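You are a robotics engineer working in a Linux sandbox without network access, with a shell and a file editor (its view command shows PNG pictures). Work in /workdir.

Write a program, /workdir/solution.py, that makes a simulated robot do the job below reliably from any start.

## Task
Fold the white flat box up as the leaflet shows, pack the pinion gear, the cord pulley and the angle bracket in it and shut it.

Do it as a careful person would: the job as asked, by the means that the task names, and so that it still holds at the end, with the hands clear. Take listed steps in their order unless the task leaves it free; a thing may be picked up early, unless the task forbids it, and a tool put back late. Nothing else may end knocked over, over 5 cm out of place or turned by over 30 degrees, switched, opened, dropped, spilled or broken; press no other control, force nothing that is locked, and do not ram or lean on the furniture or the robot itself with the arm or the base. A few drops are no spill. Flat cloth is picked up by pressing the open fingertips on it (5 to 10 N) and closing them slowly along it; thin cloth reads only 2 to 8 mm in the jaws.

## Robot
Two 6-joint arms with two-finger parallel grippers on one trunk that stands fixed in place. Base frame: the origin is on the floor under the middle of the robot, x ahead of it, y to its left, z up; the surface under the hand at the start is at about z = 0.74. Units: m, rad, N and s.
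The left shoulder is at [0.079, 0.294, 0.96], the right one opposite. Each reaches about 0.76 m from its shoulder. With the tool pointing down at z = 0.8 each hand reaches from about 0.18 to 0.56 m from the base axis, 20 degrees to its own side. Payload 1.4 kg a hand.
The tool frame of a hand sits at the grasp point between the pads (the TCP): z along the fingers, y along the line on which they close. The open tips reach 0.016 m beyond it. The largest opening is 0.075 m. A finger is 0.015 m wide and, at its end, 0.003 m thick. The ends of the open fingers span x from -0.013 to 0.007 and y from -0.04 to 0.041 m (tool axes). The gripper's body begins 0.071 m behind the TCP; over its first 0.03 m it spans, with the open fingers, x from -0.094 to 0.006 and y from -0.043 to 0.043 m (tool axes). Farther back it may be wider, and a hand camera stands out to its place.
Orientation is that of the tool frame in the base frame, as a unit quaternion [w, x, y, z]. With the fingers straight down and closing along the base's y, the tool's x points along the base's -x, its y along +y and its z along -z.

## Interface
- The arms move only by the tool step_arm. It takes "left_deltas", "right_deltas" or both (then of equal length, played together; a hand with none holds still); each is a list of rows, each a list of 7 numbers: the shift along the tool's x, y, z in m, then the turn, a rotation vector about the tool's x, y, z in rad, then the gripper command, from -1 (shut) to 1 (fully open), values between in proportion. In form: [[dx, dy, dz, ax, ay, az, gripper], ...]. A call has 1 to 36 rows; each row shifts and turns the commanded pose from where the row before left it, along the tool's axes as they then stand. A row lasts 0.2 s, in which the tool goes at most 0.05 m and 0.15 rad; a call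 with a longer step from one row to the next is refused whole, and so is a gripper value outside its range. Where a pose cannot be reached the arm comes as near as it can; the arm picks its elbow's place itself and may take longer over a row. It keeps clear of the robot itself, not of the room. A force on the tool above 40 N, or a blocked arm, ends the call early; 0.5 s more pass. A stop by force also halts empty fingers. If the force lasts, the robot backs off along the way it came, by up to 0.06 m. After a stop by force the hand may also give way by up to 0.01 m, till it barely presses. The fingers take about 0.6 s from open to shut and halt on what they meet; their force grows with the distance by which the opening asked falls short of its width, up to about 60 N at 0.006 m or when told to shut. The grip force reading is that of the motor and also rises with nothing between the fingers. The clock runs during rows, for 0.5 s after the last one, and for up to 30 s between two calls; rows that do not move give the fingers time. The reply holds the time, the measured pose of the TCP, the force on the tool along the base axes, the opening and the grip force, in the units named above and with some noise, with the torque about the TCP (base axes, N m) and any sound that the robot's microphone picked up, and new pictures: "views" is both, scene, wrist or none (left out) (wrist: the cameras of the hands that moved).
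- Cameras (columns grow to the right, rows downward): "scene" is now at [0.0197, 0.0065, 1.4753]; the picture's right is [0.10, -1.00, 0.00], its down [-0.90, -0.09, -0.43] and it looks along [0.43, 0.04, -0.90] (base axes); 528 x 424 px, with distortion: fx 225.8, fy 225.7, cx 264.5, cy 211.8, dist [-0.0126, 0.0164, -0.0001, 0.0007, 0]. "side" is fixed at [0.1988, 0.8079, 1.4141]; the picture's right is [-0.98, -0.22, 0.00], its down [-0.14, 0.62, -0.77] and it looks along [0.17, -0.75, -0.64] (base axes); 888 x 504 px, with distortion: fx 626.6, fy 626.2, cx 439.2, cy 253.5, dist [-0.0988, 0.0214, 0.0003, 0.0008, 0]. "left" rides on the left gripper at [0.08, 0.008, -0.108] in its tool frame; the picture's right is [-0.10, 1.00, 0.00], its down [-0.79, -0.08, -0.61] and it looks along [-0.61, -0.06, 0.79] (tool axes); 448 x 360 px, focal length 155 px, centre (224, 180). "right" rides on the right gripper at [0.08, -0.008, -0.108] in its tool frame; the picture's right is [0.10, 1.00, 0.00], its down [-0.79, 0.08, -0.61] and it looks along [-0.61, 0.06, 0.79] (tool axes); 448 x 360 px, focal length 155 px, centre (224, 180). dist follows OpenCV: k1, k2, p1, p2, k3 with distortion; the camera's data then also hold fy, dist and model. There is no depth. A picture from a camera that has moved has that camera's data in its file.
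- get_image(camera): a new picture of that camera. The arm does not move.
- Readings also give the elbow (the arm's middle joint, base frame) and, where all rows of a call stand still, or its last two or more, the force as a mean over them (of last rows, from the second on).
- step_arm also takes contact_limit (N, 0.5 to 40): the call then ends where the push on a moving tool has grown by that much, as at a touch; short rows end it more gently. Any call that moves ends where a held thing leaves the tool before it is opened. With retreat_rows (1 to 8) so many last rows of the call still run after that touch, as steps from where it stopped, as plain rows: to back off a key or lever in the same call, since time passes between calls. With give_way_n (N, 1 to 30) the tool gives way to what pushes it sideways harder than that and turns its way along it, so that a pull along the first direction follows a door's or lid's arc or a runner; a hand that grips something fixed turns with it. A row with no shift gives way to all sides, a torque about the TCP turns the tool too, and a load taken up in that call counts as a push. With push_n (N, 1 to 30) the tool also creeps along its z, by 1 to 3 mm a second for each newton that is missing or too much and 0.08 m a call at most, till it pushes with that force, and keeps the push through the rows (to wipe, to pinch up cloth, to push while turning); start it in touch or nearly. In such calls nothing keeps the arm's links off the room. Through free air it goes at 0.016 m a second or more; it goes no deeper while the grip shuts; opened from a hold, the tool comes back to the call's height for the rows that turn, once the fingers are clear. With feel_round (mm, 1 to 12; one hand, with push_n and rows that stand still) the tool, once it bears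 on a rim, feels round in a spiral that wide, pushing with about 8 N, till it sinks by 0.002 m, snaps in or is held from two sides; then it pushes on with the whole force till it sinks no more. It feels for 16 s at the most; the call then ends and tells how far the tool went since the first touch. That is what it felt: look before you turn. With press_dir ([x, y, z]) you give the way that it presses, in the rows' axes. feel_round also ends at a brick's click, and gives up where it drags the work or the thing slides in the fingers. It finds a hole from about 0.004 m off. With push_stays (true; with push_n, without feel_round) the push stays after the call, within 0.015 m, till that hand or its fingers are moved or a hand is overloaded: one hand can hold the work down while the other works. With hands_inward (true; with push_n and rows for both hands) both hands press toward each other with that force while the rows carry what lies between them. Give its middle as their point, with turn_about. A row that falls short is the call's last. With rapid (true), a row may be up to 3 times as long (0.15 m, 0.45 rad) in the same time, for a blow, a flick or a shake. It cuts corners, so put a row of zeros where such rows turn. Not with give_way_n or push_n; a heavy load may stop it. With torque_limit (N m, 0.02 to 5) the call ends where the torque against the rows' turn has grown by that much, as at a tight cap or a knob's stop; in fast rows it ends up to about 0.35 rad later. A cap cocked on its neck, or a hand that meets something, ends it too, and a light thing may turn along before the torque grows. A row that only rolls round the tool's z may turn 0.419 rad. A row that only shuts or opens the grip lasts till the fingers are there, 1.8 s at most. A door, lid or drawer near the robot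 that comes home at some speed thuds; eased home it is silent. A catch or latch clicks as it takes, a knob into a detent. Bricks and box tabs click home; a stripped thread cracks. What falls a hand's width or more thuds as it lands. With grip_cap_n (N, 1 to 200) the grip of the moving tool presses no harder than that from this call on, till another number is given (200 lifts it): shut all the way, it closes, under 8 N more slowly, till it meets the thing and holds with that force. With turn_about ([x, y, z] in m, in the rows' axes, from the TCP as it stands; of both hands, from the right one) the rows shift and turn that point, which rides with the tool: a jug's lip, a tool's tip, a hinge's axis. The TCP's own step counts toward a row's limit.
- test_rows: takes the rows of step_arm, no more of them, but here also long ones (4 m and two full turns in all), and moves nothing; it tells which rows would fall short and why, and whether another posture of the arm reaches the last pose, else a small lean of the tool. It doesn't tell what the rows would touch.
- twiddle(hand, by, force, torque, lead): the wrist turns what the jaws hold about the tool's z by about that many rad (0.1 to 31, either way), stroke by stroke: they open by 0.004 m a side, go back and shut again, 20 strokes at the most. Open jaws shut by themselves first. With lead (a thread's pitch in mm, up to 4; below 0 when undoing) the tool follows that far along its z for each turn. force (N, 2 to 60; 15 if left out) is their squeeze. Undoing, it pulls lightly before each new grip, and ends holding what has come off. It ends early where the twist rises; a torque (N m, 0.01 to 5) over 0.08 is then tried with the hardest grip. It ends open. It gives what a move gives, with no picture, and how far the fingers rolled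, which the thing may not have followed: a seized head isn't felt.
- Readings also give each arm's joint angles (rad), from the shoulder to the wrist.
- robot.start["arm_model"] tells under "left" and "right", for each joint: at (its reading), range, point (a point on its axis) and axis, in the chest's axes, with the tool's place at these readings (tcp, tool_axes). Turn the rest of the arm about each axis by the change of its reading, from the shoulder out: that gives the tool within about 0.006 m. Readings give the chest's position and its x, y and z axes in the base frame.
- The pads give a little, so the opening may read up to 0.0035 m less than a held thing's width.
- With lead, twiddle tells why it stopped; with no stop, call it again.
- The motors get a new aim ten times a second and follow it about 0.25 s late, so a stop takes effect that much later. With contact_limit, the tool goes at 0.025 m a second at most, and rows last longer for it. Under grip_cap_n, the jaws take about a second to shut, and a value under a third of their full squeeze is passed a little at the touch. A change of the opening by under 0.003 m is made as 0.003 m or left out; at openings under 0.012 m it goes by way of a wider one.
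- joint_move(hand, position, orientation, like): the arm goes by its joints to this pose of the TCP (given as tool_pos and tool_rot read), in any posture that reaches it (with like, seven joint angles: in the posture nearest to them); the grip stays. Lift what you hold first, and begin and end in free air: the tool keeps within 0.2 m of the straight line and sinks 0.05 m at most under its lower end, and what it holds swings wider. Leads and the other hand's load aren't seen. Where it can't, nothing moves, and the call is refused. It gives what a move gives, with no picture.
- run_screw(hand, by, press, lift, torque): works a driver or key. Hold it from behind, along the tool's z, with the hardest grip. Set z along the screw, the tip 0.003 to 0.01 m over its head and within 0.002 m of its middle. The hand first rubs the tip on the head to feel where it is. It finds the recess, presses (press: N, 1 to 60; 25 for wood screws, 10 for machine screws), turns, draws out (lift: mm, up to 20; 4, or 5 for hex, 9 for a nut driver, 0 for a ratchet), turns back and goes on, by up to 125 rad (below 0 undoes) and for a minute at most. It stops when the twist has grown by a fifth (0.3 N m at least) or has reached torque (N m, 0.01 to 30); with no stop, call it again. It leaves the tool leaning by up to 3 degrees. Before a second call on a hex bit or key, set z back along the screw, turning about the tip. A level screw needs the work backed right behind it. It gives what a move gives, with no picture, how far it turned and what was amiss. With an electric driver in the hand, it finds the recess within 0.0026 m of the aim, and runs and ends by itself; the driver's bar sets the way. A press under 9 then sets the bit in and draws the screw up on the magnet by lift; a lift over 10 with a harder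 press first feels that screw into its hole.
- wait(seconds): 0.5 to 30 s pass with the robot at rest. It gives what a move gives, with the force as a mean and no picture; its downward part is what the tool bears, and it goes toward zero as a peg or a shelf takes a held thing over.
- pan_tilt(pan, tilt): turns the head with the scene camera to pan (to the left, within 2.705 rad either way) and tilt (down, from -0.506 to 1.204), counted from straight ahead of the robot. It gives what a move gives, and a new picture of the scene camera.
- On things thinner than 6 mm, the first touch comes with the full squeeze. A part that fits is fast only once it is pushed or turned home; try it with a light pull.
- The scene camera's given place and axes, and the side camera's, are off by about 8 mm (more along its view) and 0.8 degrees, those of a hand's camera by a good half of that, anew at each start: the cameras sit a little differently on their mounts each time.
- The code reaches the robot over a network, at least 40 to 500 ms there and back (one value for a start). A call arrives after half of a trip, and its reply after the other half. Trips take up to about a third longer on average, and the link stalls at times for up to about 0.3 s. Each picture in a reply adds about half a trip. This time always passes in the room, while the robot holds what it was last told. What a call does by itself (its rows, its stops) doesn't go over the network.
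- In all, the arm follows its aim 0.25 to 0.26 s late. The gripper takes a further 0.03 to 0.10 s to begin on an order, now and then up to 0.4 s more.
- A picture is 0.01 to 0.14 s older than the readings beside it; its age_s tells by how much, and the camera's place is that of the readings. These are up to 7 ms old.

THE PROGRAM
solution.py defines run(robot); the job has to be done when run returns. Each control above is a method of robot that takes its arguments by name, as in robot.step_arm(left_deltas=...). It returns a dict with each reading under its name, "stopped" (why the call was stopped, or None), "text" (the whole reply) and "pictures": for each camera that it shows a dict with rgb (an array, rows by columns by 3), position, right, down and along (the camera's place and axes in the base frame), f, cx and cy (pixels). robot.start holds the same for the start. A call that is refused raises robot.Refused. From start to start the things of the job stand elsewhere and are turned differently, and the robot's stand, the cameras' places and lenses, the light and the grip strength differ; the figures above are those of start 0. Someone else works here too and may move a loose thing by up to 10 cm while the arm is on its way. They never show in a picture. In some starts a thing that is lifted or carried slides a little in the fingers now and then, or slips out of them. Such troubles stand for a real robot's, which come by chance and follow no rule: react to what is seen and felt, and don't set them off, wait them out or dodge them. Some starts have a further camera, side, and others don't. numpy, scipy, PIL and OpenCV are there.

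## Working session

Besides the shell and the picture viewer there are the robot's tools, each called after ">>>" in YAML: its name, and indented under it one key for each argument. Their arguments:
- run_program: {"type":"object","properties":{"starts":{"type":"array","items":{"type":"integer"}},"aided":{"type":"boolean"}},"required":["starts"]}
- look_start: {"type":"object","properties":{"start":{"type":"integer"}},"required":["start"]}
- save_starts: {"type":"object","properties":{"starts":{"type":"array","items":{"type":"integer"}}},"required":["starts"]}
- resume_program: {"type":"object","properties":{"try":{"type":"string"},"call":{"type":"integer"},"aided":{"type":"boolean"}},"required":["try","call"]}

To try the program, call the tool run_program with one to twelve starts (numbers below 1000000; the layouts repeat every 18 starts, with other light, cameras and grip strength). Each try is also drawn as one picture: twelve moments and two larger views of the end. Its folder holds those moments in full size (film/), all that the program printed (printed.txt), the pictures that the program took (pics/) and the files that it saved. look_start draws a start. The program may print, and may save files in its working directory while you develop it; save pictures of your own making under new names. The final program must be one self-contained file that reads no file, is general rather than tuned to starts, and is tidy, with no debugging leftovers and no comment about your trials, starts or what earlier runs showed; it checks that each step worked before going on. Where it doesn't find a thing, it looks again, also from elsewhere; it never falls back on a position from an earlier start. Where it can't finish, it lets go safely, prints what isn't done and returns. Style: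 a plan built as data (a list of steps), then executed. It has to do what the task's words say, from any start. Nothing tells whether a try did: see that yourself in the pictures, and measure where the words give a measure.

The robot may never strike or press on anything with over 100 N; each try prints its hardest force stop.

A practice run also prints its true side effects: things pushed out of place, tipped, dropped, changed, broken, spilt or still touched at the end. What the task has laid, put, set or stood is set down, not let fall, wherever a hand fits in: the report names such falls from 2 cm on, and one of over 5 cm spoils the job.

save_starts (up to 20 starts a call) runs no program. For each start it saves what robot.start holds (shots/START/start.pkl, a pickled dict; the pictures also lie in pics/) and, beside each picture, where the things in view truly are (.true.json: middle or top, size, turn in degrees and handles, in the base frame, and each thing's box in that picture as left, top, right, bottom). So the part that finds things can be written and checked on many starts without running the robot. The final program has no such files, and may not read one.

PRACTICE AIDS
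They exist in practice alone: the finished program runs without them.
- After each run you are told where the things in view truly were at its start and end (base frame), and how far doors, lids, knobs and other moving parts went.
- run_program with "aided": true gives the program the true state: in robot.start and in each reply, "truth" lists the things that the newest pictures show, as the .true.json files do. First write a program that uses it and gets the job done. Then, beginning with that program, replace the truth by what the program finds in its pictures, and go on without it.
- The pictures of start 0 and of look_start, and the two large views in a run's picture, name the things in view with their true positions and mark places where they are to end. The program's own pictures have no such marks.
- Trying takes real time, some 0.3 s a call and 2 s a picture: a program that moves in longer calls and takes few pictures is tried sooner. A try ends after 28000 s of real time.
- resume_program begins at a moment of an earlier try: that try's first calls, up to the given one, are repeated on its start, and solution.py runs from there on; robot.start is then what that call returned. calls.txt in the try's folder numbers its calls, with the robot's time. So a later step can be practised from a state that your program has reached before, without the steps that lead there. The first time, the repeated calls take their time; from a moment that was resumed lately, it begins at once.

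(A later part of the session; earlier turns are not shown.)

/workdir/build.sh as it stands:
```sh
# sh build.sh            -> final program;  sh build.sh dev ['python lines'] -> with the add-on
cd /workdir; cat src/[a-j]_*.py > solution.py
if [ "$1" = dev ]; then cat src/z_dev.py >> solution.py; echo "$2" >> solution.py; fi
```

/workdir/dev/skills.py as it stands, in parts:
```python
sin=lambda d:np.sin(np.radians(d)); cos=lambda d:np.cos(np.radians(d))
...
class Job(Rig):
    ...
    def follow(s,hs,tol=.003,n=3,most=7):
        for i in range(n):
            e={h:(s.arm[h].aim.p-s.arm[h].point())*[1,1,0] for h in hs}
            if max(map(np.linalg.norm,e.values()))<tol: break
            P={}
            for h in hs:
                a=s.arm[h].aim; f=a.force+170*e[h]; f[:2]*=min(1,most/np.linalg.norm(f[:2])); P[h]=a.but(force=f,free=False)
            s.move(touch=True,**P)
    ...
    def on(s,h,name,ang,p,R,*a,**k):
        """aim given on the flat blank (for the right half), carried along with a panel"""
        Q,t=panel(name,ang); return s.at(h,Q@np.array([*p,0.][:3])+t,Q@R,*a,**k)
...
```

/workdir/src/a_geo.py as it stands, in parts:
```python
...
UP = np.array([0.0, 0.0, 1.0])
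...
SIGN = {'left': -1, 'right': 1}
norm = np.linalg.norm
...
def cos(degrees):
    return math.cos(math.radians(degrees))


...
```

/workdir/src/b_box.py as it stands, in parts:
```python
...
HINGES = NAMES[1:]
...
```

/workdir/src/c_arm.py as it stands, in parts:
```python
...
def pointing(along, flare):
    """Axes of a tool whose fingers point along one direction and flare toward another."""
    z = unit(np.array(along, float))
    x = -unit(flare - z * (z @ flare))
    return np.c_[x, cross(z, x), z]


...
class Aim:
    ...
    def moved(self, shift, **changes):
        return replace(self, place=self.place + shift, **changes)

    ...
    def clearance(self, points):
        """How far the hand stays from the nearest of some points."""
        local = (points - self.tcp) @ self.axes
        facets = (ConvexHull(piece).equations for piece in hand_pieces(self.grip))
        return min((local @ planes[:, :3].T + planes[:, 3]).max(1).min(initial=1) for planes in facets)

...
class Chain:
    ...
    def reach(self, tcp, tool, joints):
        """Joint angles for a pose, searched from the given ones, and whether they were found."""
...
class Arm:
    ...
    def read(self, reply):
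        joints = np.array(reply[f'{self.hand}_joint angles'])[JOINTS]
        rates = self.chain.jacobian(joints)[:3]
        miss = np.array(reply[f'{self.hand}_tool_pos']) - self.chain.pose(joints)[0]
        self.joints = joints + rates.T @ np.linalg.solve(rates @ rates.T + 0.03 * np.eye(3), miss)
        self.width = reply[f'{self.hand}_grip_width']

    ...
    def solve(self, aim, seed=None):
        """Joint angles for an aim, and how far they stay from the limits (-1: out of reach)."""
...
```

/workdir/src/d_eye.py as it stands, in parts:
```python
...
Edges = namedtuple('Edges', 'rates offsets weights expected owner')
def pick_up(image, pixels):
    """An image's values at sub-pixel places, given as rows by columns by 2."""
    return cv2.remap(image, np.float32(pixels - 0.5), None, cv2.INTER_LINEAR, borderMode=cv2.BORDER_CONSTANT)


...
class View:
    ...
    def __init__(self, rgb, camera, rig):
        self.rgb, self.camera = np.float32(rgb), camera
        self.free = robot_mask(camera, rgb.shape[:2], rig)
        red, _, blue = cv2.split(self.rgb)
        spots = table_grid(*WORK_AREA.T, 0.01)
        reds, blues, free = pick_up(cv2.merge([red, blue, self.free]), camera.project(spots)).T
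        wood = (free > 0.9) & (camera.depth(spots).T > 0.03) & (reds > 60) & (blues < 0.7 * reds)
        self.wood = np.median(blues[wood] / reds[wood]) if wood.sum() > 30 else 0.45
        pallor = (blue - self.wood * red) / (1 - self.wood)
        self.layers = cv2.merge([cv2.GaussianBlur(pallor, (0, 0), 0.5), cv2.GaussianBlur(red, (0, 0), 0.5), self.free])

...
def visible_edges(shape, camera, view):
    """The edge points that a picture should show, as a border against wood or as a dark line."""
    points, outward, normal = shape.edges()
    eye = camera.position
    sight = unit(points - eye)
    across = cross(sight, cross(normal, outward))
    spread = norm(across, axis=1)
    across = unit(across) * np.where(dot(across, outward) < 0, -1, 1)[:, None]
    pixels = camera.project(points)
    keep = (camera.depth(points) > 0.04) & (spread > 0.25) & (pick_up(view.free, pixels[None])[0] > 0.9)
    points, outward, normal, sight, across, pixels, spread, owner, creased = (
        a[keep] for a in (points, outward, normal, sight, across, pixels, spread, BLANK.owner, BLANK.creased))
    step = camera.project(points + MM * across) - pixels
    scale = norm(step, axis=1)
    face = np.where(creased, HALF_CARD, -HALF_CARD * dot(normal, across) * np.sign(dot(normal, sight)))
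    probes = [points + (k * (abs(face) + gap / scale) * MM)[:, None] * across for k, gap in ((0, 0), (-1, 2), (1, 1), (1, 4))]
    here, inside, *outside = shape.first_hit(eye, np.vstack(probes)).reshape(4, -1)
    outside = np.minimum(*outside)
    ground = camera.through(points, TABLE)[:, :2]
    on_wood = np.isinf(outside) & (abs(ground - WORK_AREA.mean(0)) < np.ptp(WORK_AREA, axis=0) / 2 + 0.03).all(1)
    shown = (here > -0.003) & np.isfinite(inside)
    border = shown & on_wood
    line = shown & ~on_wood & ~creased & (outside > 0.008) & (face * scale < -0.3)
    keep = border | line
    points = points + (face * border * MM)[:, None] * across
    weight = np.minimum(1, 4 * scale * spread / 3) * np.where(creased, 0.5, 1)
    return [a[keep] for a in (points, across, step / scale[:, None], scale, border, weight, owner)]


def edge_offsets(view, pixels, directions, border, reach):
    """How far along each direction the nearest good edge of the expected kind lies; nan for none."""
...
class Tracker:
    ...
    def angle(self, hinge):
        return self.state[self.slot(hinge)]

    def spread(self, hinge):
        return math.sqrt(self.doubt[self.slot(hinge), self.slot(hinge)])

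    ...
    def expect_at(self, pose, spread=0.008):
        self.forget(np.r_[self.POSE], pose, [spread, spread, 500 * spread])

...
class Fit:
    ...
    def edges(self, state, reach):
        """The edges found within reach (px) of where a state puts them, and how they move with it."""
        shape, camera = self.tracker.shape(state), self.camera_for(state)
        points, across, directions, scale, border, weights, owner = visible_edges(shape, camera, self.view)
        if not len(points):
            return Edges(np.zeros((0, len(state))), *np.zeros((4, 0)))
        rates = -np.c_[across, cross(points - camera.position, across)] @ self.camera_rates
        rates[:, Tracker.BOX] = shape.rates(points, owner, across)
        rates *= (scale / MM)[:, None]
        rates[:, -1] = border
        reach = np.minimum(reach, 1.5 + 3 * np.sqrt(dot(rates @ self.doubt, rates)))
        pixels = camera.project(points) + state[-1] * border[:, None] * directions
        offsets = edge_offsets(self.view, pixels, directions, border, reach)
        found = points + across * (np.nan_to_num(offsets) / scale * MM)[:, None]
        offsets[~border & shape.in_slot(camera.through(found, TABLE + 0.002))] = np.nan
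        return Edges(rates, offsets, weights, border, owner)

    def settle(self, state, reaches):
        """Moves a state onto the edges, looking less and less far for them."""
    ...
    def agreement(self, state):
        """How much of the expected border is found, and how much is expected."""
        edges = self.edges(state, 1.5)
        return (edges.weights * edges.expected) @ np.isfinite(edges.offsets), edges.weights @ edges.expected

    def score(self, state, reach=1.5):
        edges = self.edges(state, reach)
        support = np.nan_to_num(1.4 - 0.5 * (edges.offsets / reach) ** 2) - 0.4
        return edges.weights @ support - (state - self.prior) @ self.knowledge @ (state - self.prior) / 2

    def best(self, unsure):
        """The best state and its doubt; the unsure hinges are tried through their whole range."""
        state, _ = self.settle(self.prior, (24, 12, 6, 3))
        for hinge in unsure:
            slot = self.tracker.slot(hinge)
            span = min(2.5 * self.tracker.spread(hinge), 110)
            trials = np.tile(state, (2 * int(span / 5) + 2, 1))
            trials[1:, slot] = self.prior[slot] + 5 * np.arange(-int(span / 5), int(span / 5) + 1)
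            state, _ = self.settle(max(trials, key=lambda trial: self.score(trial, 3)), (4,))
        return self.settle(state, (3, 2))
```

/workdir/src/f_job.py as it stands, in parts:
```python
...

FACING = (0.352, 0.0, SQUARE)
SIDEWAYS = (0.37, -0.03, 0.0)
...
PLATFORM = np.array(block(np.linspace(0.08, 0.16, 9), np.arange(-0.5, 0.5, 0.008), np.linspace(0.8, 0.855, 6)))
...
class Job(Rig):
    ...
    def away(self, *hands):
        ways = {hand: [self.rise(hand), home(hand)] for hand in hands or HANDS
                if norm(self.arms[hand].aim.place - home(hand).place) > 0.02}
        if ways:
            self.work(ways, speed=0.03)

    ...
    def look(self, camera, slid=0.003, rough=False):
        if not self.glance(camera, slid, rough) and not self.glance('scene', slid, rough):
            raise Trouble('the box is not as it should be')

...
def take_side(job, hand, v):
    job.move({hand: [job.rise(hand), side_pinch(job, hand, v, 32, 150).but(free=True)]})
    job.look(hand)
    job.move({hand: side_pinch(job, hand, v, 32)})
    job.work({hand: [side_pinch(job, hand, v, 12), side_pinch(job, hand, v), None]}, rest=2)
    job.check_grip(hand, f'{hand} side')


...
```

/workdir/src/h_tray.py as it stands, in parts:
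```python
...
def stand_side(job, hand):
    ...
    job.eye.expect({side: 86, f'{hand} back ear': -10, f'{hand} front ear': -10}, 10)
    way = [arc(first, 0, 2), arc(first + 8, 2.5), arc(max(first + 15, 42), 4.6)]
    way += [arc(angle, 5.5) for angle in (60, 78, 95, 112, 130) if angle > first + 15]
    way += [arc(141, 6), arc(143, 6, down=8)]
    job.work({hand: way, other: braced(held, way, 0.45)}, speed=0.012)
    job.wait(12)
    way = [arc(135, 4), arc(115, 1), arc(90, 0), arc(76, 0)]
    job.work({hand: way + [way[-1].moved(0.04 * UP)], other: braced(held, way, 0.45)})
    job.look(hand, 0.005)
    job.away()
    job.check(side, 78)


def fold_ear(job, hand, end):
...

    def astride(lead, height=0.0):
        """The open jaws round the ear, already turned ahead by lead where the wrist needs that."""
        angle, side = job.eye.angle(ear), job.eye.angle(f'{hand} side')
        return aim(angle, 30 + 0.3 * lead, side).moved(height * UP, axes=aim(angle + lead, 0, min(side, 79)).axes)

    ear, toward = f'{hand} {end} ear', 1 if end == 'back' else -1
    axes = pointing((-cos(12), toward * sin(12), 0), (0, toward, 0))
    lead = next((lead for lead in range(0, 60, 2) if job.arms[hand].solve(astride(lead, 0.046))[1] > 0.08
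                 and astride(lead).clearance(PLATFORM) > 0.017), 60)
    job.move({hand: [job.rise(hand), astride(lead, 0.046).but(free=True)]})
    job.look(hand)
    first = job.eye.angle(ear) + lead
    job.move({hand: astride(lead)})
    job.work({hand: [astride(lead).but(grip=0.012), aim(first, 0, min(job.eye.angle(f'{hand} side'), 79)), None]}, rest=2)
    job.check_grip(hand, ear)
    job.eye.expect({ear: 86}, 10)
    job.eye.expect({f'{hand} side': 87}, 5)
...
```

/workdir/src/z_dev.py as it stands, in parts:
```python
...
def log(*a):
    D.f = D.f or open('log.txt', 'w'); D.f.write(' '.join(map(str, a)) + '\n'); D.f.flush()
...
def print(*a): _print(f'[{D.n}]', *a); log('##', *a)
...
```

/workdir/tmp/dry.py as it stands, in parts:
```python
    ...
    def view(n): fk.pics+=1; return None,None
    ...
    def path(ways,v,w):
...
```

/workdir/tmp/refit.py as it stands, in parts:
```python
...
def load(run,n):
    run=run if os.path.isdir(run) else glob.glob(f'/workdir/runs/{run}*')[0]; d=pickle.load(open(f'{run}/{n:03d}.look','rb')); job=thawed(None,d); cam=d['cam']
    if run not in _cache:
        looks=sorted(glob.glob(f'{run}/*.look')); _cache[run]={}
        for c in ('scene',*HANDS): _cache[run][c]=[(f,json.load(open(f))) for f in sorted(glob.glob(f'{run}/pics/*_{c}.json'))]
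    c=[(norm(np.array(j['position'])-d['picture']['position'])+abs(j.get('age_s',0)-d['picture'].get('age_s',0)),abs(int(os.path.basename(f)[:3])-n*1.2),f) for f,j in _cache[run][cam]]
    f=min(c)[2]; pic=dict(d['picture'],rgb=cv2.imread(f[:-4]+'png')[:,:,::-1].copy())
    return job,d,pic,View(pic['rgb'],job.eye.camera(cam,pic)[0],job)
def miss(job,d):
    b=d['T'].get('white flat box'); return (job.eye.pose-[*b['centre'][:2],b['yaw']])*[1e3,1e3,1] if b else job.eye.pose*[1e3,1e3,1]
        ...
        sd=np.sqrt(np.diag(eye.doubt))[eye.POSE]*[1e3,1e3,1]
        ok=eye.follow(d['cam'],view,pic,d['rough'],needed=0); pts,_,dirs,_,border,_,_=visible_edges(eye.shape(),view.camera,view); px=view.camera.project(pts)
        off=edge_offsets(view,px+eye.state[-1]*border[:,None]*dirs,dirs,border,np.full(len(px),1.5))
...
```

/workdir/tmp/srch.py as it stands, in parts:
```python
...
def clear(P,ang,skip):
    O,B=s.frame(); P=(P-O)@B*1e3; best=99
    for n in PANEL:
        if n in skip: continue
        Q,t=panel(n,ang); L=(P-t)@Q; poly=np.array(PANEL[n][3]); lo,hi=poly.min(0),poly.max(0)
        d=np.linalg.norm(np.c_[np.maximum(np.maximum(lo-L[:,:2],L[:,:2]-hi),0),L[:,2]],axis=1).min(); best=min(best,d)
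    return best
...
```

View /workdir/tmp/a.png

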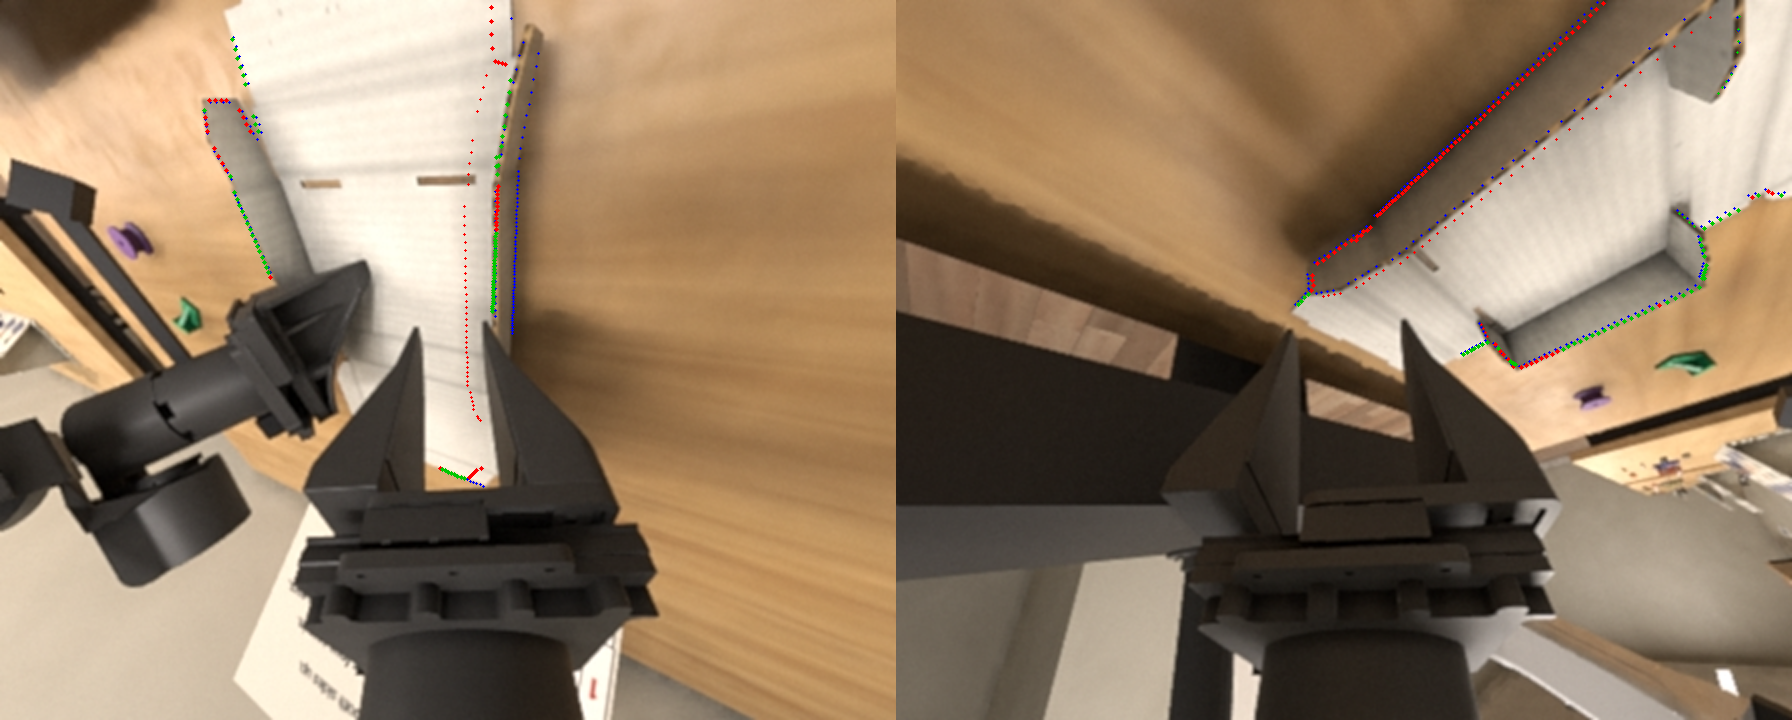

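```bash
cd /workdir; python3 - <<'E'
import sys; sys.path.insert(0,'/workdir/tmp'); from ed import sub
sub('d_eye',"""        state, _ = self.settle(self.prior, (24, 12, 6, 3))
""","""        state = max((self.settle(self.prior, reaches)[0] for reaches in ((24, 12, 6, 3), (5, 3))), key=self.score)
""")
sub('d_eye',"""        self.wood = np.median(blues[wood] / reds[wood]) if wood.sum() > 30 else 0.45
""","""        self.wood = np.median(blues[wood] / reds[wood]) if wood.sum() > 30 else 0.45
        self.shade = 0.7 * np.percentile(reds[wood], 70) if wood.sum() > 30 else 0
""")
sub('d_eye',"""        return Edges(rates, offsets, weights, border, owner)
""","""        lit = pick_up(self.view.layers, (pixels - 2.5 * directions)[None])[0, :, 1] > self.view.shade
        return Edges(rates, offsets, weights, border & (lit | np.isfinite(offsets)), owner)
""")
sub('d_eye',"""How much of the expected border is found, and how much is expected.""","""How much of the border is found, and how much should be; in deep shade it need not be.""")
E
cat > tmp/batch.py <<'E'
# python3 tmp/batch.py RUN...  : refit all looks; prints those with low agreement or a pose far from the run's usual bias
import sys; a=sys.argv[1:]; __name__='x'; exec(open('/workdir/tmp/refit.py').read())
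for r in a:
  for run in sorted(glob.glob(f'/workdir/runs/{r}*')):
    out=[]
    for f in sorted(glob.glob(run+'/*.look')):
        n=int(f[-8:-5])
        try: job,d,pic,view=load(run,n)
        except ValueError: continue
        m0=miss(job,d); eye=job.eye; eye.follow(d['cam'],view,pic,d['rough'],needed=0)
        hs={''.join(w[0] for w in h.split()):(round(eye.angle(h)),round(eye.spread(h)),round(d['T'][h]['now'])) for h in HINGES if h in d['T'] and d['T'][h]['at']==n and abs(eye.angle(h)-d['T'][h]['now'])>6}
        out.append((n,d['cam'][0],m0,miss(job,d),eye.agreement,hs))
    if not out: continue
    bias=np.median([o[3] for o in out],0); print(run[-12:],len(out),'bias',bias,'rms',np.sqrt(np.mean([(o[3]-bias)**2 for o in out if o[0]>16],0)))
    for n,c,m0,m,ag,hs in out:
        if n>16 and (ag[0]<.7*ag[1] or norm((m-bias)*[1,1,2])>5 or hs): print('  ',n,c,m0-bias,'->',m-bias,np.round(ag),hs)
E
python3 tmp/batch.py 066
cat > tmp/t1.py <<'E'
import sys; sys.path.insert(0,'/workdir/tmp'); import geo
import json,glob,pickle,numpy as np,os
exec(''.join(open(f).read() for f in sorted(glob.glob('/workdir/src/[a-j]_*.py'))))
class F: start=pickle.load(open('/workdir/shots/1/start.pkl','rb'))
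job=Job(F); hand='right'; end='front'; toward=-1
axes = pointing((-cos(12), toward * sin(12), 0), (0, toward, 0))
def aim(angle, grip=0, side=80, u=104.5):
    angles = {'right side': side, f'right {end} ear': angle}
    return job.on(f'right {end} ear', angles, (u, toward * 86.5, 0), axes, grip, side=SIGN[hand])
def astride(lead, height=0.0): return aim(-12, 30 + 0.3 * lead, 87).moved(height * UP, axes=aim(-12 + lead, 0, 79).axes)
for x in (.345,.352,.36,.37):
    job.eye.expect_at((x,0,-90))
    print(x,[(l,round(job.arms[hand].solve(astride(l,.046))[1],2),round(astride(l).clearance(PLATFORM)*1e3),round(astride(l,.046).clearance(PLATFORM)*1e3)) for l in range(0,61,10)])
E
python3 tmp/t1.py; grep -n "def ear" -A32 dev/skills.py | head -60
```

```text
s/066_start1 35 bias [ 4.4 -1.  -0.1] rms [1.5 3.1 0.5]
   99 l [ 1.7  0.7 -0. ] -> [  3.3 -16.1  -2.6] [55. 82.] {}
   141 l [ 2.  -1.7 -0. ] -> [ 2.  -4.6 -0.5] [73. 89.] {}
0.345 [(0, np.float64(-0.6), 14, 34), (10, np.float64(-0.42), 19, 29), (20, np.float64(-0.24), 16, 25), (30, np.float64(-0.06), 11, 23), (40, np.float64(0.12), 10, 22), (50, np.float64(0.31), 9, 23), (60, np.float64(0.49), 10, 25)]
0.352 [(0, np.float64(-0.62), 18, 39), (10, np.float64(-0.44), 25, 34), (20, np.float64(-0.26), 22, 30), (30, np.float64(-0.08), 15, 28), (40, np.float64(0.11), 14, 26), (50, np.float64(0.29), 14, 27), (60, np.float64(0.47), 15, 28)]
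0.36 [(0, np.float64(-0.64), 25, 45), (10, np.float64(-0.46), 32, 40), (20, np.float64(-0.28), 27, 35), (30, np.float64(-0.1), 22, 33), (40, np.float64(0.09), 20, 32), (50, np.float64(0.27), 20, 31), (60, np.float64(0.45), 20, 34)]
0.37 [(0, np.float64(-0.66), 32, 51), (10, np.float64(-0.48), 40, 45), (20, np.float64(-0.3), 35, 41), (30, np.float64(-0.12), 29, 37), (40, np.float64(0.06), 25, 38), (50, np.float64(0.25), 25, 37), (60, np.float64(0.43), 27, 42)]
90:    def ear(s,h,end,mid=80):
91-        e=f"{'back' if end>0 else 'front'} ear"; n=f'{h} {e}'; a0=s.T[n]['now']; s1=s.T[h+' side']['now']; s0=min(s1,mid-1); first=a0
92-        R=axes((-cos(12),end*sin(12),0),(0,end,0))
93-        at=lambda a,g,side=mid,u=104.5:s.on(h,'right '+e,{'right side':side,'right '+e:a},(u,end*86.5),R,0,g)
94-        come=lambda u:at(a0,.03+(first-a0)*3e-4,s1,104.5).but(R=at(first,0,s0).R).moved(UP*(u-104.5)*1e-3)
95-        while s.arm[h].solve(come(150))[1]<.06 and first<50: first+=2
96-        print('to',first)
97-        s.move(**{h:[s.rise(h),come(150).but(free=True),come(104.5)]}); s.rep('round',h,n)
98-        s.move(touch=True,hold=2,**{h:[come(104.5).but(grip=.012),at(first,0,s0),None]}); s.rep('shut',h,n)
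99-        way=s.upto(h,[at(a,0) for a in [*np.linspace(first,120,5)[1:],*range(122,152,2)]]); print('to',120+2*(len(way)-4))
100-        s.move(touch=True,w=.135,hold=2,**{h:way[:4]+way[-1:]}); s.note(s.rb.wait(seconds=10)); s.pic('scene','c'); s.rep('turned',h,n,h+' side')
101-        s.move(touch=True,w=.13,**{h:[at(120,0),at(103,0,86),at(90,0,91),at(90,.022,91),None,at(90,.022,91,150)]}); s.snap(h,'ear',h,n,h+' side'); s.sync()
102:    def ears(s,h):
103-        o=OTHER[h]; s.move(touch=True,**{o:s.over(o,s.press(o,(55,140),0,hand(10,35)).moved(.008*UP))+[s.press(o,(55,140),10,hand(10,35))]}); s.sync()
104-        s.ear(h,1); s.ear(h,-1); s.away(*H); s.sync()
105-    def raw(s,*a,**k): return s.at('right',*a,**k)
106-    def rep2(s,tag,*names):
107-        t=s.T['white flat box']; O,B=s.frame()
108-        print(f'{s.n:3d} {tag}',*[f"{h[0]}{np.round(1e3*B.T@(s.arm[h].point()-O)).astype(int)} F{np.round(B.T@s.arm[h].force()).astype(int)} w{s.arm[h].width*1e3:.1f} g{s.arm[h].squeeze:.0f}" for h in H if s.arm[h].aim.p[2]<.92],
109-              *[f"{''.join(w[0] for w in n.split())}={s.T[n]['now']:.0f}{'' if s.T[n]['at']==s.n else '?'}" for n in names if n in s.T],f"box{np.round(np.array(t['centre'])*1e3).astype(int)} {t['yaw']:.0f} t{t['tilt']}")
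110-    def take(s,h,name):
111-        t=s.T[name]; x,y=t['centre'][:2]; az=np.degrees(np.arctan2(y+.3*SIGN[h],x-.06))
112-        face=az if name!='angle bracket' else (t['yaw']-az+90)%180-90+az
113-        a=Aim([x,y,TABLE+.003],Rz(face)@AHEAD@hand(),grip=OPEN)
114-        s.move(**{h:s.over(h,a)}); s.grip(h,0,20); print(name,round(s.arm[h].width*1e3,1)); return face
115-    def put(s,h,x,y,face,z=.003):
116-        a=Aim([x,y,TABLE+z],Rz(face)@AHEAD@hand(),grip=0); g=s.arm[h].width+.016
117-        s.move(touch=True,**{h:s.over(h,a.moved(.01*UP))+[a.but(force=(0,0,-3))]}); s.move(touch=True,cap=200,**{h:[a.but(grip=g),None,a.moved(.075*UP,grip=g)]})
118-    def turn_box(s,goal):
119-        h='right'; a0=s.T['right side']['now']; R=axes((-cos(25),sin(25),0),(0,1,0)); goal=np.array(goal,float)
120-        at=lambda g,u=106,box=None,N=0:s.on(h,'right side',{'right side':91},(u,15),R,0,g,(0,0,-N),box=box)
121-        mid=lambda b:b[:2]+(Rz(b[2])@[0,.052,0])[:2]
122-        def way(t):
123-            yaw=s.box[2]+(goal[2]-s.box[2])*t; m=mid(s.box)+(mid(goal)-mid(s.box))*t-[.015*np.sin(np.pi*t)*abs(goal[2]-s.box[2])/90,0]
124-            return np.r_[m-(Rz(yaw)@[0,.052,0])[:2],yaw]
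125-        s.move(**{h:[s.rise(h),at(.032,150).but(free=True),at(.032)]}); s.move(touch=True,hold=2,**{h:[at(.012),at(0),None]})
126-        s.move(touch=True,w=.1,hold=2,**{h:[at(0,box=way(t)) for t in np.linspace(0,1,7)[1:]]})
127-        s.move(touch=True,**{h:[at(.025,box=goal),None,at(.025,150,goal)]}); s.snap(h,'turned',h,'right side'); s.sync()
128-    def hold(s,N=18,p=(-8,30),lean=-33):
129-        o='left'; a=s.raw((*p,3),hand(-90,lean),grip=0,force=(0,0,-N)); s.move(touch=True,**{o:s.over(o,a.moved(.008*UP))+[a]}); s.arm[o].touched(.003); s.sync()
130-    def tipped(s,a,pivot,deg,box=None):
131-        """an aim carried round a line along u through pivot (v, z in mm); positive lifts what lies behind it"""
132-        O,B=s.frame(box); c=O+B@np.array([0,*pivot])*1e-3; Q=rv(B[:,0]*np.radians(deg)); return a.but(p=c+Q@(a.p-c),R=Q@a.R,free=False)
133-    def under_front(s):
134-        h,o='right','left'; a0=s.T['left side']['now']; R=axes((-cos(25),-sin(25),0),(0,-1,0))
```

```bash
cd /workdir; python3 - <<'E'
import sys; sys.path.insert(0,'/workdir/tmp'); from ed import sub
sub('d_eye',"(points, across, step / scale[:, None], scale, border, weight, owner)]","(points, across, step / scale[:, None], scale, border, -face * scale, weight, owner)]")
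sub('d_eye',"points, across, directions, scale, border, weights, owner = visible_edges","points, across, directions, scale, border, half, weights, owner = visible_edges")
sub('d_eye',"""        found = points + across""","""        shaded = ~border & np.isnan(offsets)
        if shaded.any():
            rims = pixels + half[:, None] * directions
            offsets[shaded] = -edge_offsets(self.view, rims[shaded], -directions[shaded], shaded[shaded], reach[shaded])
        found = points + across""")
sub('d_eye','''"""The edges found within reach (px) of where a state puts them, and how they move with it."""''','''"""The edges found within reach (px) of where a state puts them, and how they move with it.

        The line along a shaded wall's top may show only as the border of the card behind it.
        """''')
sub('d_eye',"(state - self.prior) @ self.knowledge @ (state - self.prior) / 2","(state - self.prior) @ self.knowledge @ (state - self.prior)")
sub('tmp/refit.py',"pts,_,dirs,_,border,_,_=","pts,_,dirs,_,border,_,_,_=")
sub('f_job',"FACING = (0.352,","FACING = (0.358,")
sub('h_tray',"""if job.arms[hand].solve(astride(lead, 0.046))[1] > 0.08
                 and astride(lead).clearance(PLATFORM) > 0.017), 60)""","""if job.arms[hand].solve(astride(lead, 0.046))[1] > 0.08), 60)""")
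sub('h_tray',"""    job.look(hand, 0.005)
    job.away()""","""    job.look(hand)
    job.away()""")
E
python3 tmp/batch.py 066;  python3 tmp/dry.py 4 | grep -v "calls"
```

```text
s/066_start1 35 bias [ 4.4 -1.  -0.1] rms [1.4 1.5 0.2]
   pinion gear: left face -60 pitch 0 w39 -> 0.320 0.360 face 0
   cord pulley: right face 15 pitch 0 w37 -> 0.320 -0.360 face 0
   angle bracket: right face 12 pitch 12 w28 -> 0.420 -0.360 face 0
   pinion gear: left face 0 pitch 0 w39 -> 0.318 -0.016 face 0
   cord pulley: right face 0 pitch 0 w37 -> 0.360 -0.040 face 0
   angle bracket: right face 0 pitch 0 w28 -> 0.402 -0.012 face 0
4 ok 595
```

```bash
cd /workdir; cat > tmp/lg.py <<'E'
# python3 tmp/lg.py RUN            : summary of every start of a run;  python3 tmp/lg.py RUN_startN a b : steps a..b in full
import sys,glob,re
for run in sorted(glob.glob(f'/workdir/runs/{sys.argv[1]}*' if '_' not in sys.argv[1] else f'/workdir/runs/{sys.argv[1]}')):
    L=open(run+'/log.txt').read().split('\n'); step=-1; print('#####',run.split('/')[-1]); acc={}; line=''
    def flush():
        global line
        if acc: line+=f" |{step}: "+' '.join(f'{k}={v}' for k,v in acc.items()); acc.clear()
    for l in L:
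        if l.startswith('=='):
            if len(sys.argv)==2: flush()
            step=int(l.split()[1])
        if len(sys.argv)>2:
            if int(sys.argv[2])<=step<=int(sys.argv[-1]): print(l.rstrip())
            continue
        for k,v in re.findall(r' (\w{1,3})=(-?\d+)',l):
            if not l.startswith('end'): acc[k]=v
        if l.startswith(('##','end')) or ('!!' in l and 'click' not in l) or ' NO ' in l:
            flush(); print(line) if line else 0; line=''; print(f'  ({step})',l.strip()[:230])
E
sh build.sh dev 'TRIES=2'
```

```text
(no output)
```

>>> run_program:
  starts: [10,17,5]
  aided: true

```text
start 10: the program ran to its end; ended at 534 s after 256 calls; force stops 0; side effects: none; picture: runs/067_start10/film.png
truly, at the start (base frame, m): white flat box middle [0.445, -0.141, 0.741], turned -3.0 degrees; pinion gear middle [0.307, 0.138, 0.751], turned 80.0 degrees; white flat box inside top [0.445, -0.139, 0.743], turned -3.0 degrees; cord pulley middle [0.305, -0.295, 0.75], turned 50.0 degrees; angle bracket middle [0.47, -0.345, 0.751], turned -133.0 degrees; white flat box left lid wing middle [0.359, 0.024, 0.741], turned to 0.0 degrees (shut 90.0, open 0.0); white flat box left back ear middle [0.345, -0.055, 0.741], turned to 0.0 degrees (shut 90.0, open 0.0); white flat box left front ear middle [0.335, -0.217, 0.741], turned to 0.0 degrees (shut 90.0, open 0.0); white flat box left side middle [0.34, -0.135, 0.741], turned to 0.0 degrees (shut 90.0, open 0.0); white flat box lid middle [0.454, 0.016, 0.741], turned to -0.0 degrees (shut 90.0, open 0.0); white flat box inner wall middle [0.438, -0.265, 0.741], turned to 0.0 degrees (shut 90.0, open 0.0); white flat box wall top middle [0.439, -0.244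, 0.741], turned to -0.0 degrees (shut 90.0, open 0.0); white flat box lid flap middle [0.459, 0.087, 0.741], turned to 0.0 degrees (shut 90.0, open 0.0); white flat box front wall middle [0.44, -0.222, 0.741], turned to -0.0 degrees (shut 90.0, open 0.0); white flat box back wall middle [0.45, -0.06, 0.741], turned to -0.0 degrees (shut 90.0, open 0.0); white flat box right lid wing middle [0.55, 0.013, 0.741], turned to 0.0 degrees (shut 90.0, open 0.0)
truly, at the end (base frame, m): white flat box middle [0.385, -0.109, 0.741], turned 21.0 degrees; pinion gear middle [0.33, 0.357, 0.751], turned 103.0 degrees; white flat box inside top [0.384, -0.107, 0.743], turned 21.0 degrees; cord pulley middle [0.314, -0.367, 0.75], turned 50.0 degrees; angle bracket middle [0.47, -0.345, 0.751], turned -133.0 degrees; white flat box left front ear middle [0.345, -0.187, 0.76], turned to 89.4 degrees (shut 90.0, open 0.0); white flat box wall top middle [0.406, -0.165, 0.779], turned to 89.4 degrees (shut 90.0, open 0.0); white flat box left side middle [0.303, -0.139, 0.76], turned to 88.9 degrees (shut 90.0, open 0.0); white flat box front wall middle [0.407, -0.168, 0.76], turned to 89.2 degrees (shut 90.0, open 0.0); white flat box inner wall middle [0.404, -0.161, 0.76], turned to 89.5 degrees (shut 90.0, open 0.0); white flat box lid flap middle [0.304, 0.106, 0.742], turned to 0.2 degrees (shut 90.0, open 0.0); white flat box left back ear middle [0.302, -0.075, 0.76], turned to 85.9 degrees (shut 90.0, open 0.0); white flat box right front ear middle [0.466, -0.142, 0.76], turned to 89.4 degrees (shut 90.0, open 0.0); white flat box right lid wing middle [0.418, 0.074, 0.742], turned to 0.5 degrees (shut 90.0, open 0.0); white flat box lid middle [0.33, 0.038, 0.742],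 turned to -0.0 degrees (shut 90.0, open 0.0); white flat box right side middle [0.466, -0.078, 0.76], turned to 88.8 degrees (shut 90.0, open 0.0)
truly, parts that move: white flat box left lid wing turns from 90 (shut) to 0 (open) degrees: 0 at the start, 0 to 0.6 on the way, 0.6 at the end; white flat box left back ear turns from 90 (shut) to 0 (open) degrees: 0 at the start, -15.4 to 144.1 on the way, 85.9 at the end; white flat box left front ear turns from 90 (shut) to 0 (open) degrees: 0 at the start, -15.5 to 148.9 on the way, 89.4 at the end; white flat box left side turns from 90 (shut) to 0 (open) degrees: 0 at the start, 0 to 141.4 on the way, 88.9 at the end; white flat box lid turns from 90 (shut) to 0 (open) degrees: -0 at the start, -0.1 to 2.4 on the way, -0 at the end; white flat box inner wall turns from 90 (shut) to 0 (open) degrees: 0 at the start, 0 to 110.4 on the way, 89.5 at the end; white flat box wall top turns from 90 (shut) to 0 (open) degrees: -0 at the start, -0 to 99.6 on the way, 89.4 at the end; white flat box lid flap turns from 90 (shut) to 0 (open) degrees: 0 at the start, 0 to 0.2 on the way, 0.2 at the end
[234] Could not pack the pinion gear: the box is not as it should be
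[250] Could not pack the pinion gear: the box is not as it should be
[250] Not done: pack the pinion gear; pack the cord pulley; pack the angle bracket; raise the back; fold the lid's right wing in; fold the lid's left wing in; fold the lid's flap in; shut the lid.

start 17: the program ran to its end; ended at 513 s after 238 calls; force stops 0; side effects: none; picture: runs/067_start17/film.png
truly, at the start (base frame, m): white flat box middle [0.382, -0.129, 0.741], turned -85.0 degrees; pinion gear middle [0.359, 0.118, 0.751], turned 151.0 degrees; white flat box inside top [0.384, -0.129, 0.743], turned -85.0 degrees; cord pulley middle [0.586, -0.293, 0.75], turned -74.0 degrees; angle bracket middle [0.459, -0.314, 0.751], turned -173.0 degrees; white flat box left front ear middle [0.291, -0.032, 0.741], turned to 0.0 degrees (shut 90.0, open 0.0); white flat box left side middle [0.372, -0.024, 0.741], turned to 0.0 degrees (shut 90.0, open 0.0); white flat box right front ear middle [0.311, -0.241, 0.741], turned to 0.0 degrees (shut 90.0, open 0.0); white flat box right side middle [0.392, -0.234, 0.741], turned to 0.0 degrees (shut 90.0, open 0.0); white flat box wall top middle [0.28, -0.139, 0.741], turned to -0.0 degrees (shut 90.0, open 0.0); white flat box front wall middle [0.301, -0.137, 0.741], turned to -0.0 degrees (shut 90.0, open 0.0); white flat box inner wall middle [0.258, -0.141, 0.741], turned to -0.0 degrees (shut 90.0, open 0.0); white flat box left back ear middle [0.452, -0.017, 0.741], turned to 0.0 degrees (shut 90.0, open 0.0); white flat box right back ear middle [0.472, -0.226, 0.741], turned to 0.0 degrees (shut 90.0, open 0.0); white flat box back wall middle [0.463, -0.121, 0.741], turned to -0.0 degrees (shut 90.0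, open 0.0); white flat box left lid wing middle [0.532, -0.019, 0.741], turned to 0.0 degrees (shut 90.0, open 0.0)
truly, at the end (base frame, m): white flat box middle [0.369, -0.019, 0.742], turned -1.0 degrees; pinion gear middle [0.31, 0.365, 0.751], turned 165.0 degrees; white flat box inside top [0.37, -0.017, 0.743], turned -1.0 degrees; cord pulley middle [0.32, -0.353, 0.75], turned -75.0 degrees; angle bracket middle [0.417, -0.354, 0.751], turned -179.0 degrees; white flat box lid flap middle [0.374, 0.21, 0.742], turned to 0.2 degrees (shut 90.0, open 0.0); white flat box left lid wing middle [0.277, 0.143, 0.742], turned to 0.3 degrees (shut 90.0, open 0.0); white flat box inner wall middle [0.368, -0.09, 0.791], turned to 21.5 degrees (shut 90.0, open 0.0); white flat box wall top middle [0.368, -0.103, 0.774], turned to 58.5 degrees (shut 90.0, open 0.0); white flat box lid middle [0.373, 0.139, 0.742], turned to -0.0 degrees (shut 90.0, open 0.0); white flat box front wall middle [0.368, -0.093, 0.756], turned to 51.6 degrees (shut 90.0, open 0.0); white flat box left front ear middle [0.303, -0.077, 0.761], turned to 88.4 degrees (shut 90.0, open 0.0); white flat box right front ear middle [0.434, -0.08, 0.762], turned to 88.1 degrees (shut 90.0, open 0.0); white flat box left back ear middle [0.304, 0.043, 0.761], turned to 86.6 degrees (shut 90.0, open 0.0); white flat box right lid wing middle [0.468, 0.139, 0.742], turned to 0.2 degrees (shut 90.0, open 0.0); white flat box back wall middle [0.371, 0.063, 0.742], turned to 0.0 degrees (shut 90.0, open 0.0)
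truly, parts that move: white flat box left front ear turns from 90 (shut) to 0 (open) degrees: 0 at the start, -27 to 148.3 on the way, 88.4 at the end; white flat box left side turns from 90 (shut) to 0 (open) degrees: 0 at the start, 0 to 145.5 on the way, 91.4 at the end; white flat box right front ear turns from 90 (shut) to 0 (open) degrees: 0 at the start, -20.4 to 147.8 on the way, 88.1 at the end; white flat box right side turns from 90 (shut) to 0 (open) degrees: 0 at the start, 0 to 143.1 on the way, 91.2 at the end; white flat box wall top turns from 90 (shut) to 0 (open) degrees: -0 at the start, -0 to 101.2 on the way, 58.5 at the end; white flat box front wall turns from 90 (shut) to 0 (open) degrees: -0 at the start, -0 to 90.6 on the way, 51.6 at the end; white flat box inner wall turns from 90 (shut) to 0 (open) degrees: -0 at the start, -0 to 41.2 on the way, 21.5 at the end; white flat box left back ear turns from 90 (shut) to 0 (open) degrees: 0 at the start, -26.9 to 145.8 on the way, 86.6 at the end
[214] Could not roll the front over the ears: the front wall stands at 56 degrees
[235] Could not roll the front over the ears: the front wall stands at 89 degrees
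[235] Not done: roll the front over the ears; press the tabs into their slots; pack the pinion gear; pack the cord pulley; pack the angle bracket; raise the back; fold the lid's right wing in; fold the lid's left wing in; fold the lid's flap in; shut the lid.

start 5: the program ran to its end; ended at 505 s after 238 calls; force stops 0; side effects: none; picture: runs/067_start5/film.png
truly, at the start (base frame, m): white flat box middle [0.326, -0.022, 0.741], turned -68.0 degrees; pinion gear middle [0.318, 0.199, 0.751], turned 121.0 degrees; white flat box inside top [0.327, -0.022, 0.743], turned -68.0 degrees; cord pulley middle [0.202, -0.224, 0.75], turned 76.0 degrees; angle bracket middle [0.3, -0.235, 0.751], turned 76.0 degrees; white flat box left side middle [0.286, 0.075, 0.741], turned to 0.0 degrees (shut 90.0, open 0.0); white flat box left back ear middle [0.361, 0.105, 0.741], turned to 0.0 degrees (shut 90.0, open 0.0); white flat box right front ear middle [0.289, -0.15, 0.741], turned to 0.0 degrees (shut 90.0, open 0.0); white flat box back wall middle [0.401, 0.008, 0.741], turned to -0.0 degrees (shut 90.0, open 0.0); white flat box left front ear middle [0.21, 0.044, 0.741], turned to 0.0 degrees (shut 90.0, open 0.0); white flat box left lid wing middle [0.438, 0.126, 0.741], turned to 0.0 degrees (shut 90.0, open 0.0); white flat box right side middle [0.365, -0.12, 0.741], turned to 0.0 degrees (shut 90.0, open 0.0); white flat box lid middle [0.472, 0.037, 0.741], turned to -0.0 degrees (shut 90.0, open 0.0); white flat box front wall middle [0.25, -0.053, 0.741], turned to -0.0 degrees (shut 90.0, open 0.0); white flat box wall top middle [0.23, -0.061, 0.741], turned to -0.0 degrees (shut 90.0, open 0.0); white flat box right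 back ear middle [0.44, -0.089, 0.741], turned to 0.0 degrees (shut 90.0, open 0.0)
truly, at the end (base frame, m): white flat box middle [0.372, -0.024, 0.742], turned 1.0 degrees; pinion gear middle [0.315, 0.362, 0.751], turned -179.0 degrees; white flat box inside top [0.372, -0.022, 0.743], turned 1.0 degrees; cord pulley middle [0.337, -0.354, 0.75], turned 77.0 degrees; angle bracket middle [0.436, -0.349, 0.751], turned 1.0 degrees; white flat box lid flap middle [0.367, 0.205, 0.742], turned to 0.3 degrees (shut 90.0, open 0.0); white flat box inner wall middle [0.373, -0.1, 0.793], turned to 1.4 degrees (shut 90.0, open 0.0); white flat box wall top middle [0.373, -0.108, 0.774], turned to 61.1 degrees (shut 90.0, open 0.0); white flat box left lid wing middle [0.273, 0.134, 0.742], turned to 0.1 degrees (shut 90.0, open 0.0); white flat box lid middle [0.368, 0.133, 0.742], turned to 0.0 degrees (shut 90.0, open 0.0); white flat box left front ear middle [0.308, -0.085, 0.761], turned to 88.5 degrees (shut 90.0, open 0.0); white flat box front wall middle [0.373, -0.098, 0.756], turned to 51.2 degrees (shut 90.0, open 0.0); white flat box right front ear middle [0.438, -0.082, 0.761], turned to 88.7 degrees (shut 90.0, open 0.0); white flat box right lid wing middle [0.464, 0.138, 0.742], turned to 0.2 degrees (shut 90.0, open 0.0); white flat box left back ear middle [0.304, 0.035, 0.761], turned to 87.0 degrees (shut 90.0, open 0.0); white flat box back wall middle [0.37, 0.057, 0.742], turned to -0.0 degrees (shut 90.0, open 0.0)
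truly, parts that move: white flat box left side turns from 90 (shut) to 0 (open) degrees: 0 at the start, 0 to 144.6 on the way, 86.2 at the end; white flat box left back ear turns from 90 (shut) to 0 (open) degrees: 0 at the start, -24.6 to 146.5 on the way, 87 at the end; white flat box right front ear turns from 90 (shut) to 0 (open) degrees: 0 at the start, -23.8 to 149 on the way, 88.7 at the end; white flat box back wall turns from 90 (shut) to 0 (open) degrees: -0 at the start, -5.2 to 5.8 on the way, -0 at the end; white flat box left front ear turns from 90 (shut) to 0 (open) degrees: 0 at the start, -24.7 to 148.7 on the way, 88.5 at the end; white flat box left lid wing turns from 90 (shut) to 0 (open) degrees: 0 at the start, 0 to 0.1 on the way, 0.1 at the end; white flat box right side turns from 90 (shut) to 0 (open) degrees: 0 at the start, 0 to 144.3 on the way, 86.1 at the end; white flat box lid turns from 90 (shut) to 0 (open) degrees: -0 at the start, -0 to 4 on the way, 0 at the end
[179] Could not crease the front: an arm was stopped: stopped in row 15 (left hand): the arm was blocked; the commanded pose is now the measured one
[223] Could not roll the front over the ears: the front wall stands at 62 degrees
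[235] Could not roll the front over the ears: an arm fell short of its aim
[235] Not done: roll the front over the ears; press the tabs into their slots; pack the pinion gear; pack the cord pulley; pack the angle bracket; raise the back; fold the lid's right wing in; fold the lid's left wing in; fold the lid's flap in; shut the lid.
```

```bash
cd /workdir; python3 tmp/lg.py 067
```

```text
##### 067_start10
 |7: rs=87 rfe=-15 rbe=-15 |8: ls=84 lfe=-3 lbe=-3 |9: rs=88 bw=-1 rbe=85 rfe=89 l=2 |10: ls=84 l=1 lbe=86 lfe=89 bw=-1 |11: rs=88 ls=84 bw=1 iw=1 wt=57 fw=22 |12: fw=86 lfe=90 iw=33 wt=99 ls=90 rs=90
  (12) !! 213 ['stopped in row 3 (right hand): the held thing left the tool; the commanded pose is now the measured one']
 |12: iw=102 fw=90 wt=77 ls=89 rs=89 |13: iw=90 wt=89 |14: lbe=129
  (14) 233   see l NO 7/141 d[0 0 0] e[-11 47 -10] lbe~88/2(129)
  (14) 234   see s NO 3/31 d[0 0 0] e[-11 47 -10] lbe~88/3(129)
  (14) ## Could not pack the pinion gear: the box is not as it should be
 |14: lbe=114
  (14) 249   see l NO 8/149 d[0 0 0] e[1 49 -9] lbe~85/4(114)
  (14) 250   see s NO 7/31 d[0 0 0] e[1 49 -9] lbe~85/4(114)
  (14) ## Could not pack the pinion gear: the box is not as it should be
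  (14) ## Not done: pack the pinion gear; pack the cord pulley; pack the angle bracket; raise the back; fold the lid's right wing in; fold the lid's left wing in; fold the lid's flap in; shut the lid.
 |14: lbe=86
  (14) end 534 s box[385 -109]21 gear[330 357 751] pulley[314 -367 750] bracket[470 -345 751] lfe=89 iw=90 wt=89 fw=89 ls=89 lbe=86 rfe=89 rs=89 rbe=85
##### 067_start17
 |7: rs=85 rfe=-8 rbe=-8 |8: ls=86 lfe=-12 lbe=-12 |9: rs=85 rbe=84 bw=-0 l=0 rfe=88 |10: ls=87 bw=-1 l=1 lbe=87 lfe=88 |11: rs=85 rfe=84 ls=87 bw=1 wt=58 iw=2 fw=22 |12: fw=52 rfe=88 wt=58 iw=22 rs=90 ls=90 lfe=89
  (12) ## Could not roll the front over the ears: the front wall stands at 56 degrees
 |12: rs=90 ls=90 fw=52 wt=58 rfe=88 iw=22 lfe=88
  (12) ## Could not roll the front over the ears: the front wall stands at 89 degrees
  (12) ## Not done: roll the front over the ears; press the tabs into their slots; pack the pinion gear; pack the cord pulley; pack the angle bracket; raise the back; fold the lid's right wing in; fold the lid's left wing in; fold the li
  (12) end 513 s box[369 -19]-1 gear[310 365 751] pulley[320 -353 750] bracket[417 -354 751] rfe=88 rs=91 wt=58 fw=52 iw=22 rbe=84 lfe=88 ls=91 lbe=87
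##### 067_start5
 |7: rs=86 rfe=-10 rbe=-10 |8: ls=86 lbe=-11 lfe=-11 |9: rs=86 rbe=84 bw=-0 l=0 rfe=89 |10: lbe=87 ls=86 lfe=89 bw=-0 l=0 |11: rs=86 ls=86 iw=9 wt=97
  (11) !! 178 ['stopped in row 4 (right hand): the held thing left the tool; the commanded pose is now the measured one']
  (11) !! 179 ['stopped in row 15 (left hand): the arm was blocked; the commanded pose is now the measured one']
  (11) ## Could not crease the front: an arm was stopped: stopped in row 15 (left hand): the arm was blocked; the commanded pose is now the measured one
 |11: rs=80 iw=1 wt=59 ls=86 fw=2
  (11) 194   see l NO 18/34 d[0 0 0] e[-1 -6 -1] wt~12/6(59) iw~7/6(2)
 |11: fw=6 wt=61 iw=2 bw=0 |12: fw=52 rfe=89 wt=61 lfe=89 rs=89 iw=1 ls=86
  (12) ## Could not roll the front over the ears: the front wall stands at 62 degrees
 |12: rs=86
  (12) !! 234 ['left hand out of reach, approached as far as the arm can: row 12 (row 12: the arm would meet the other arm; short by 0.004 m and 0.0 rad)']
  (12) ## Could not roll the front over the ears: an arm fell short of its aim
  (12) ## Not done: roll the front over the ears; press the tabs into their slots; pack the pinion gear; pack the cord pulley; pack the angle bracket; raise the back; fold the lid's right wing in; fold the lid's left wing in; fold the li
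  (12) end 505 s box[372 -24]1 gear[315 362 751] pulley[337 -354 750] bracket[436 -349 751] rfe=89 rs=86 lbe=87 ls=86 wt=61 fw=51 rbe=84 lfe=88
```

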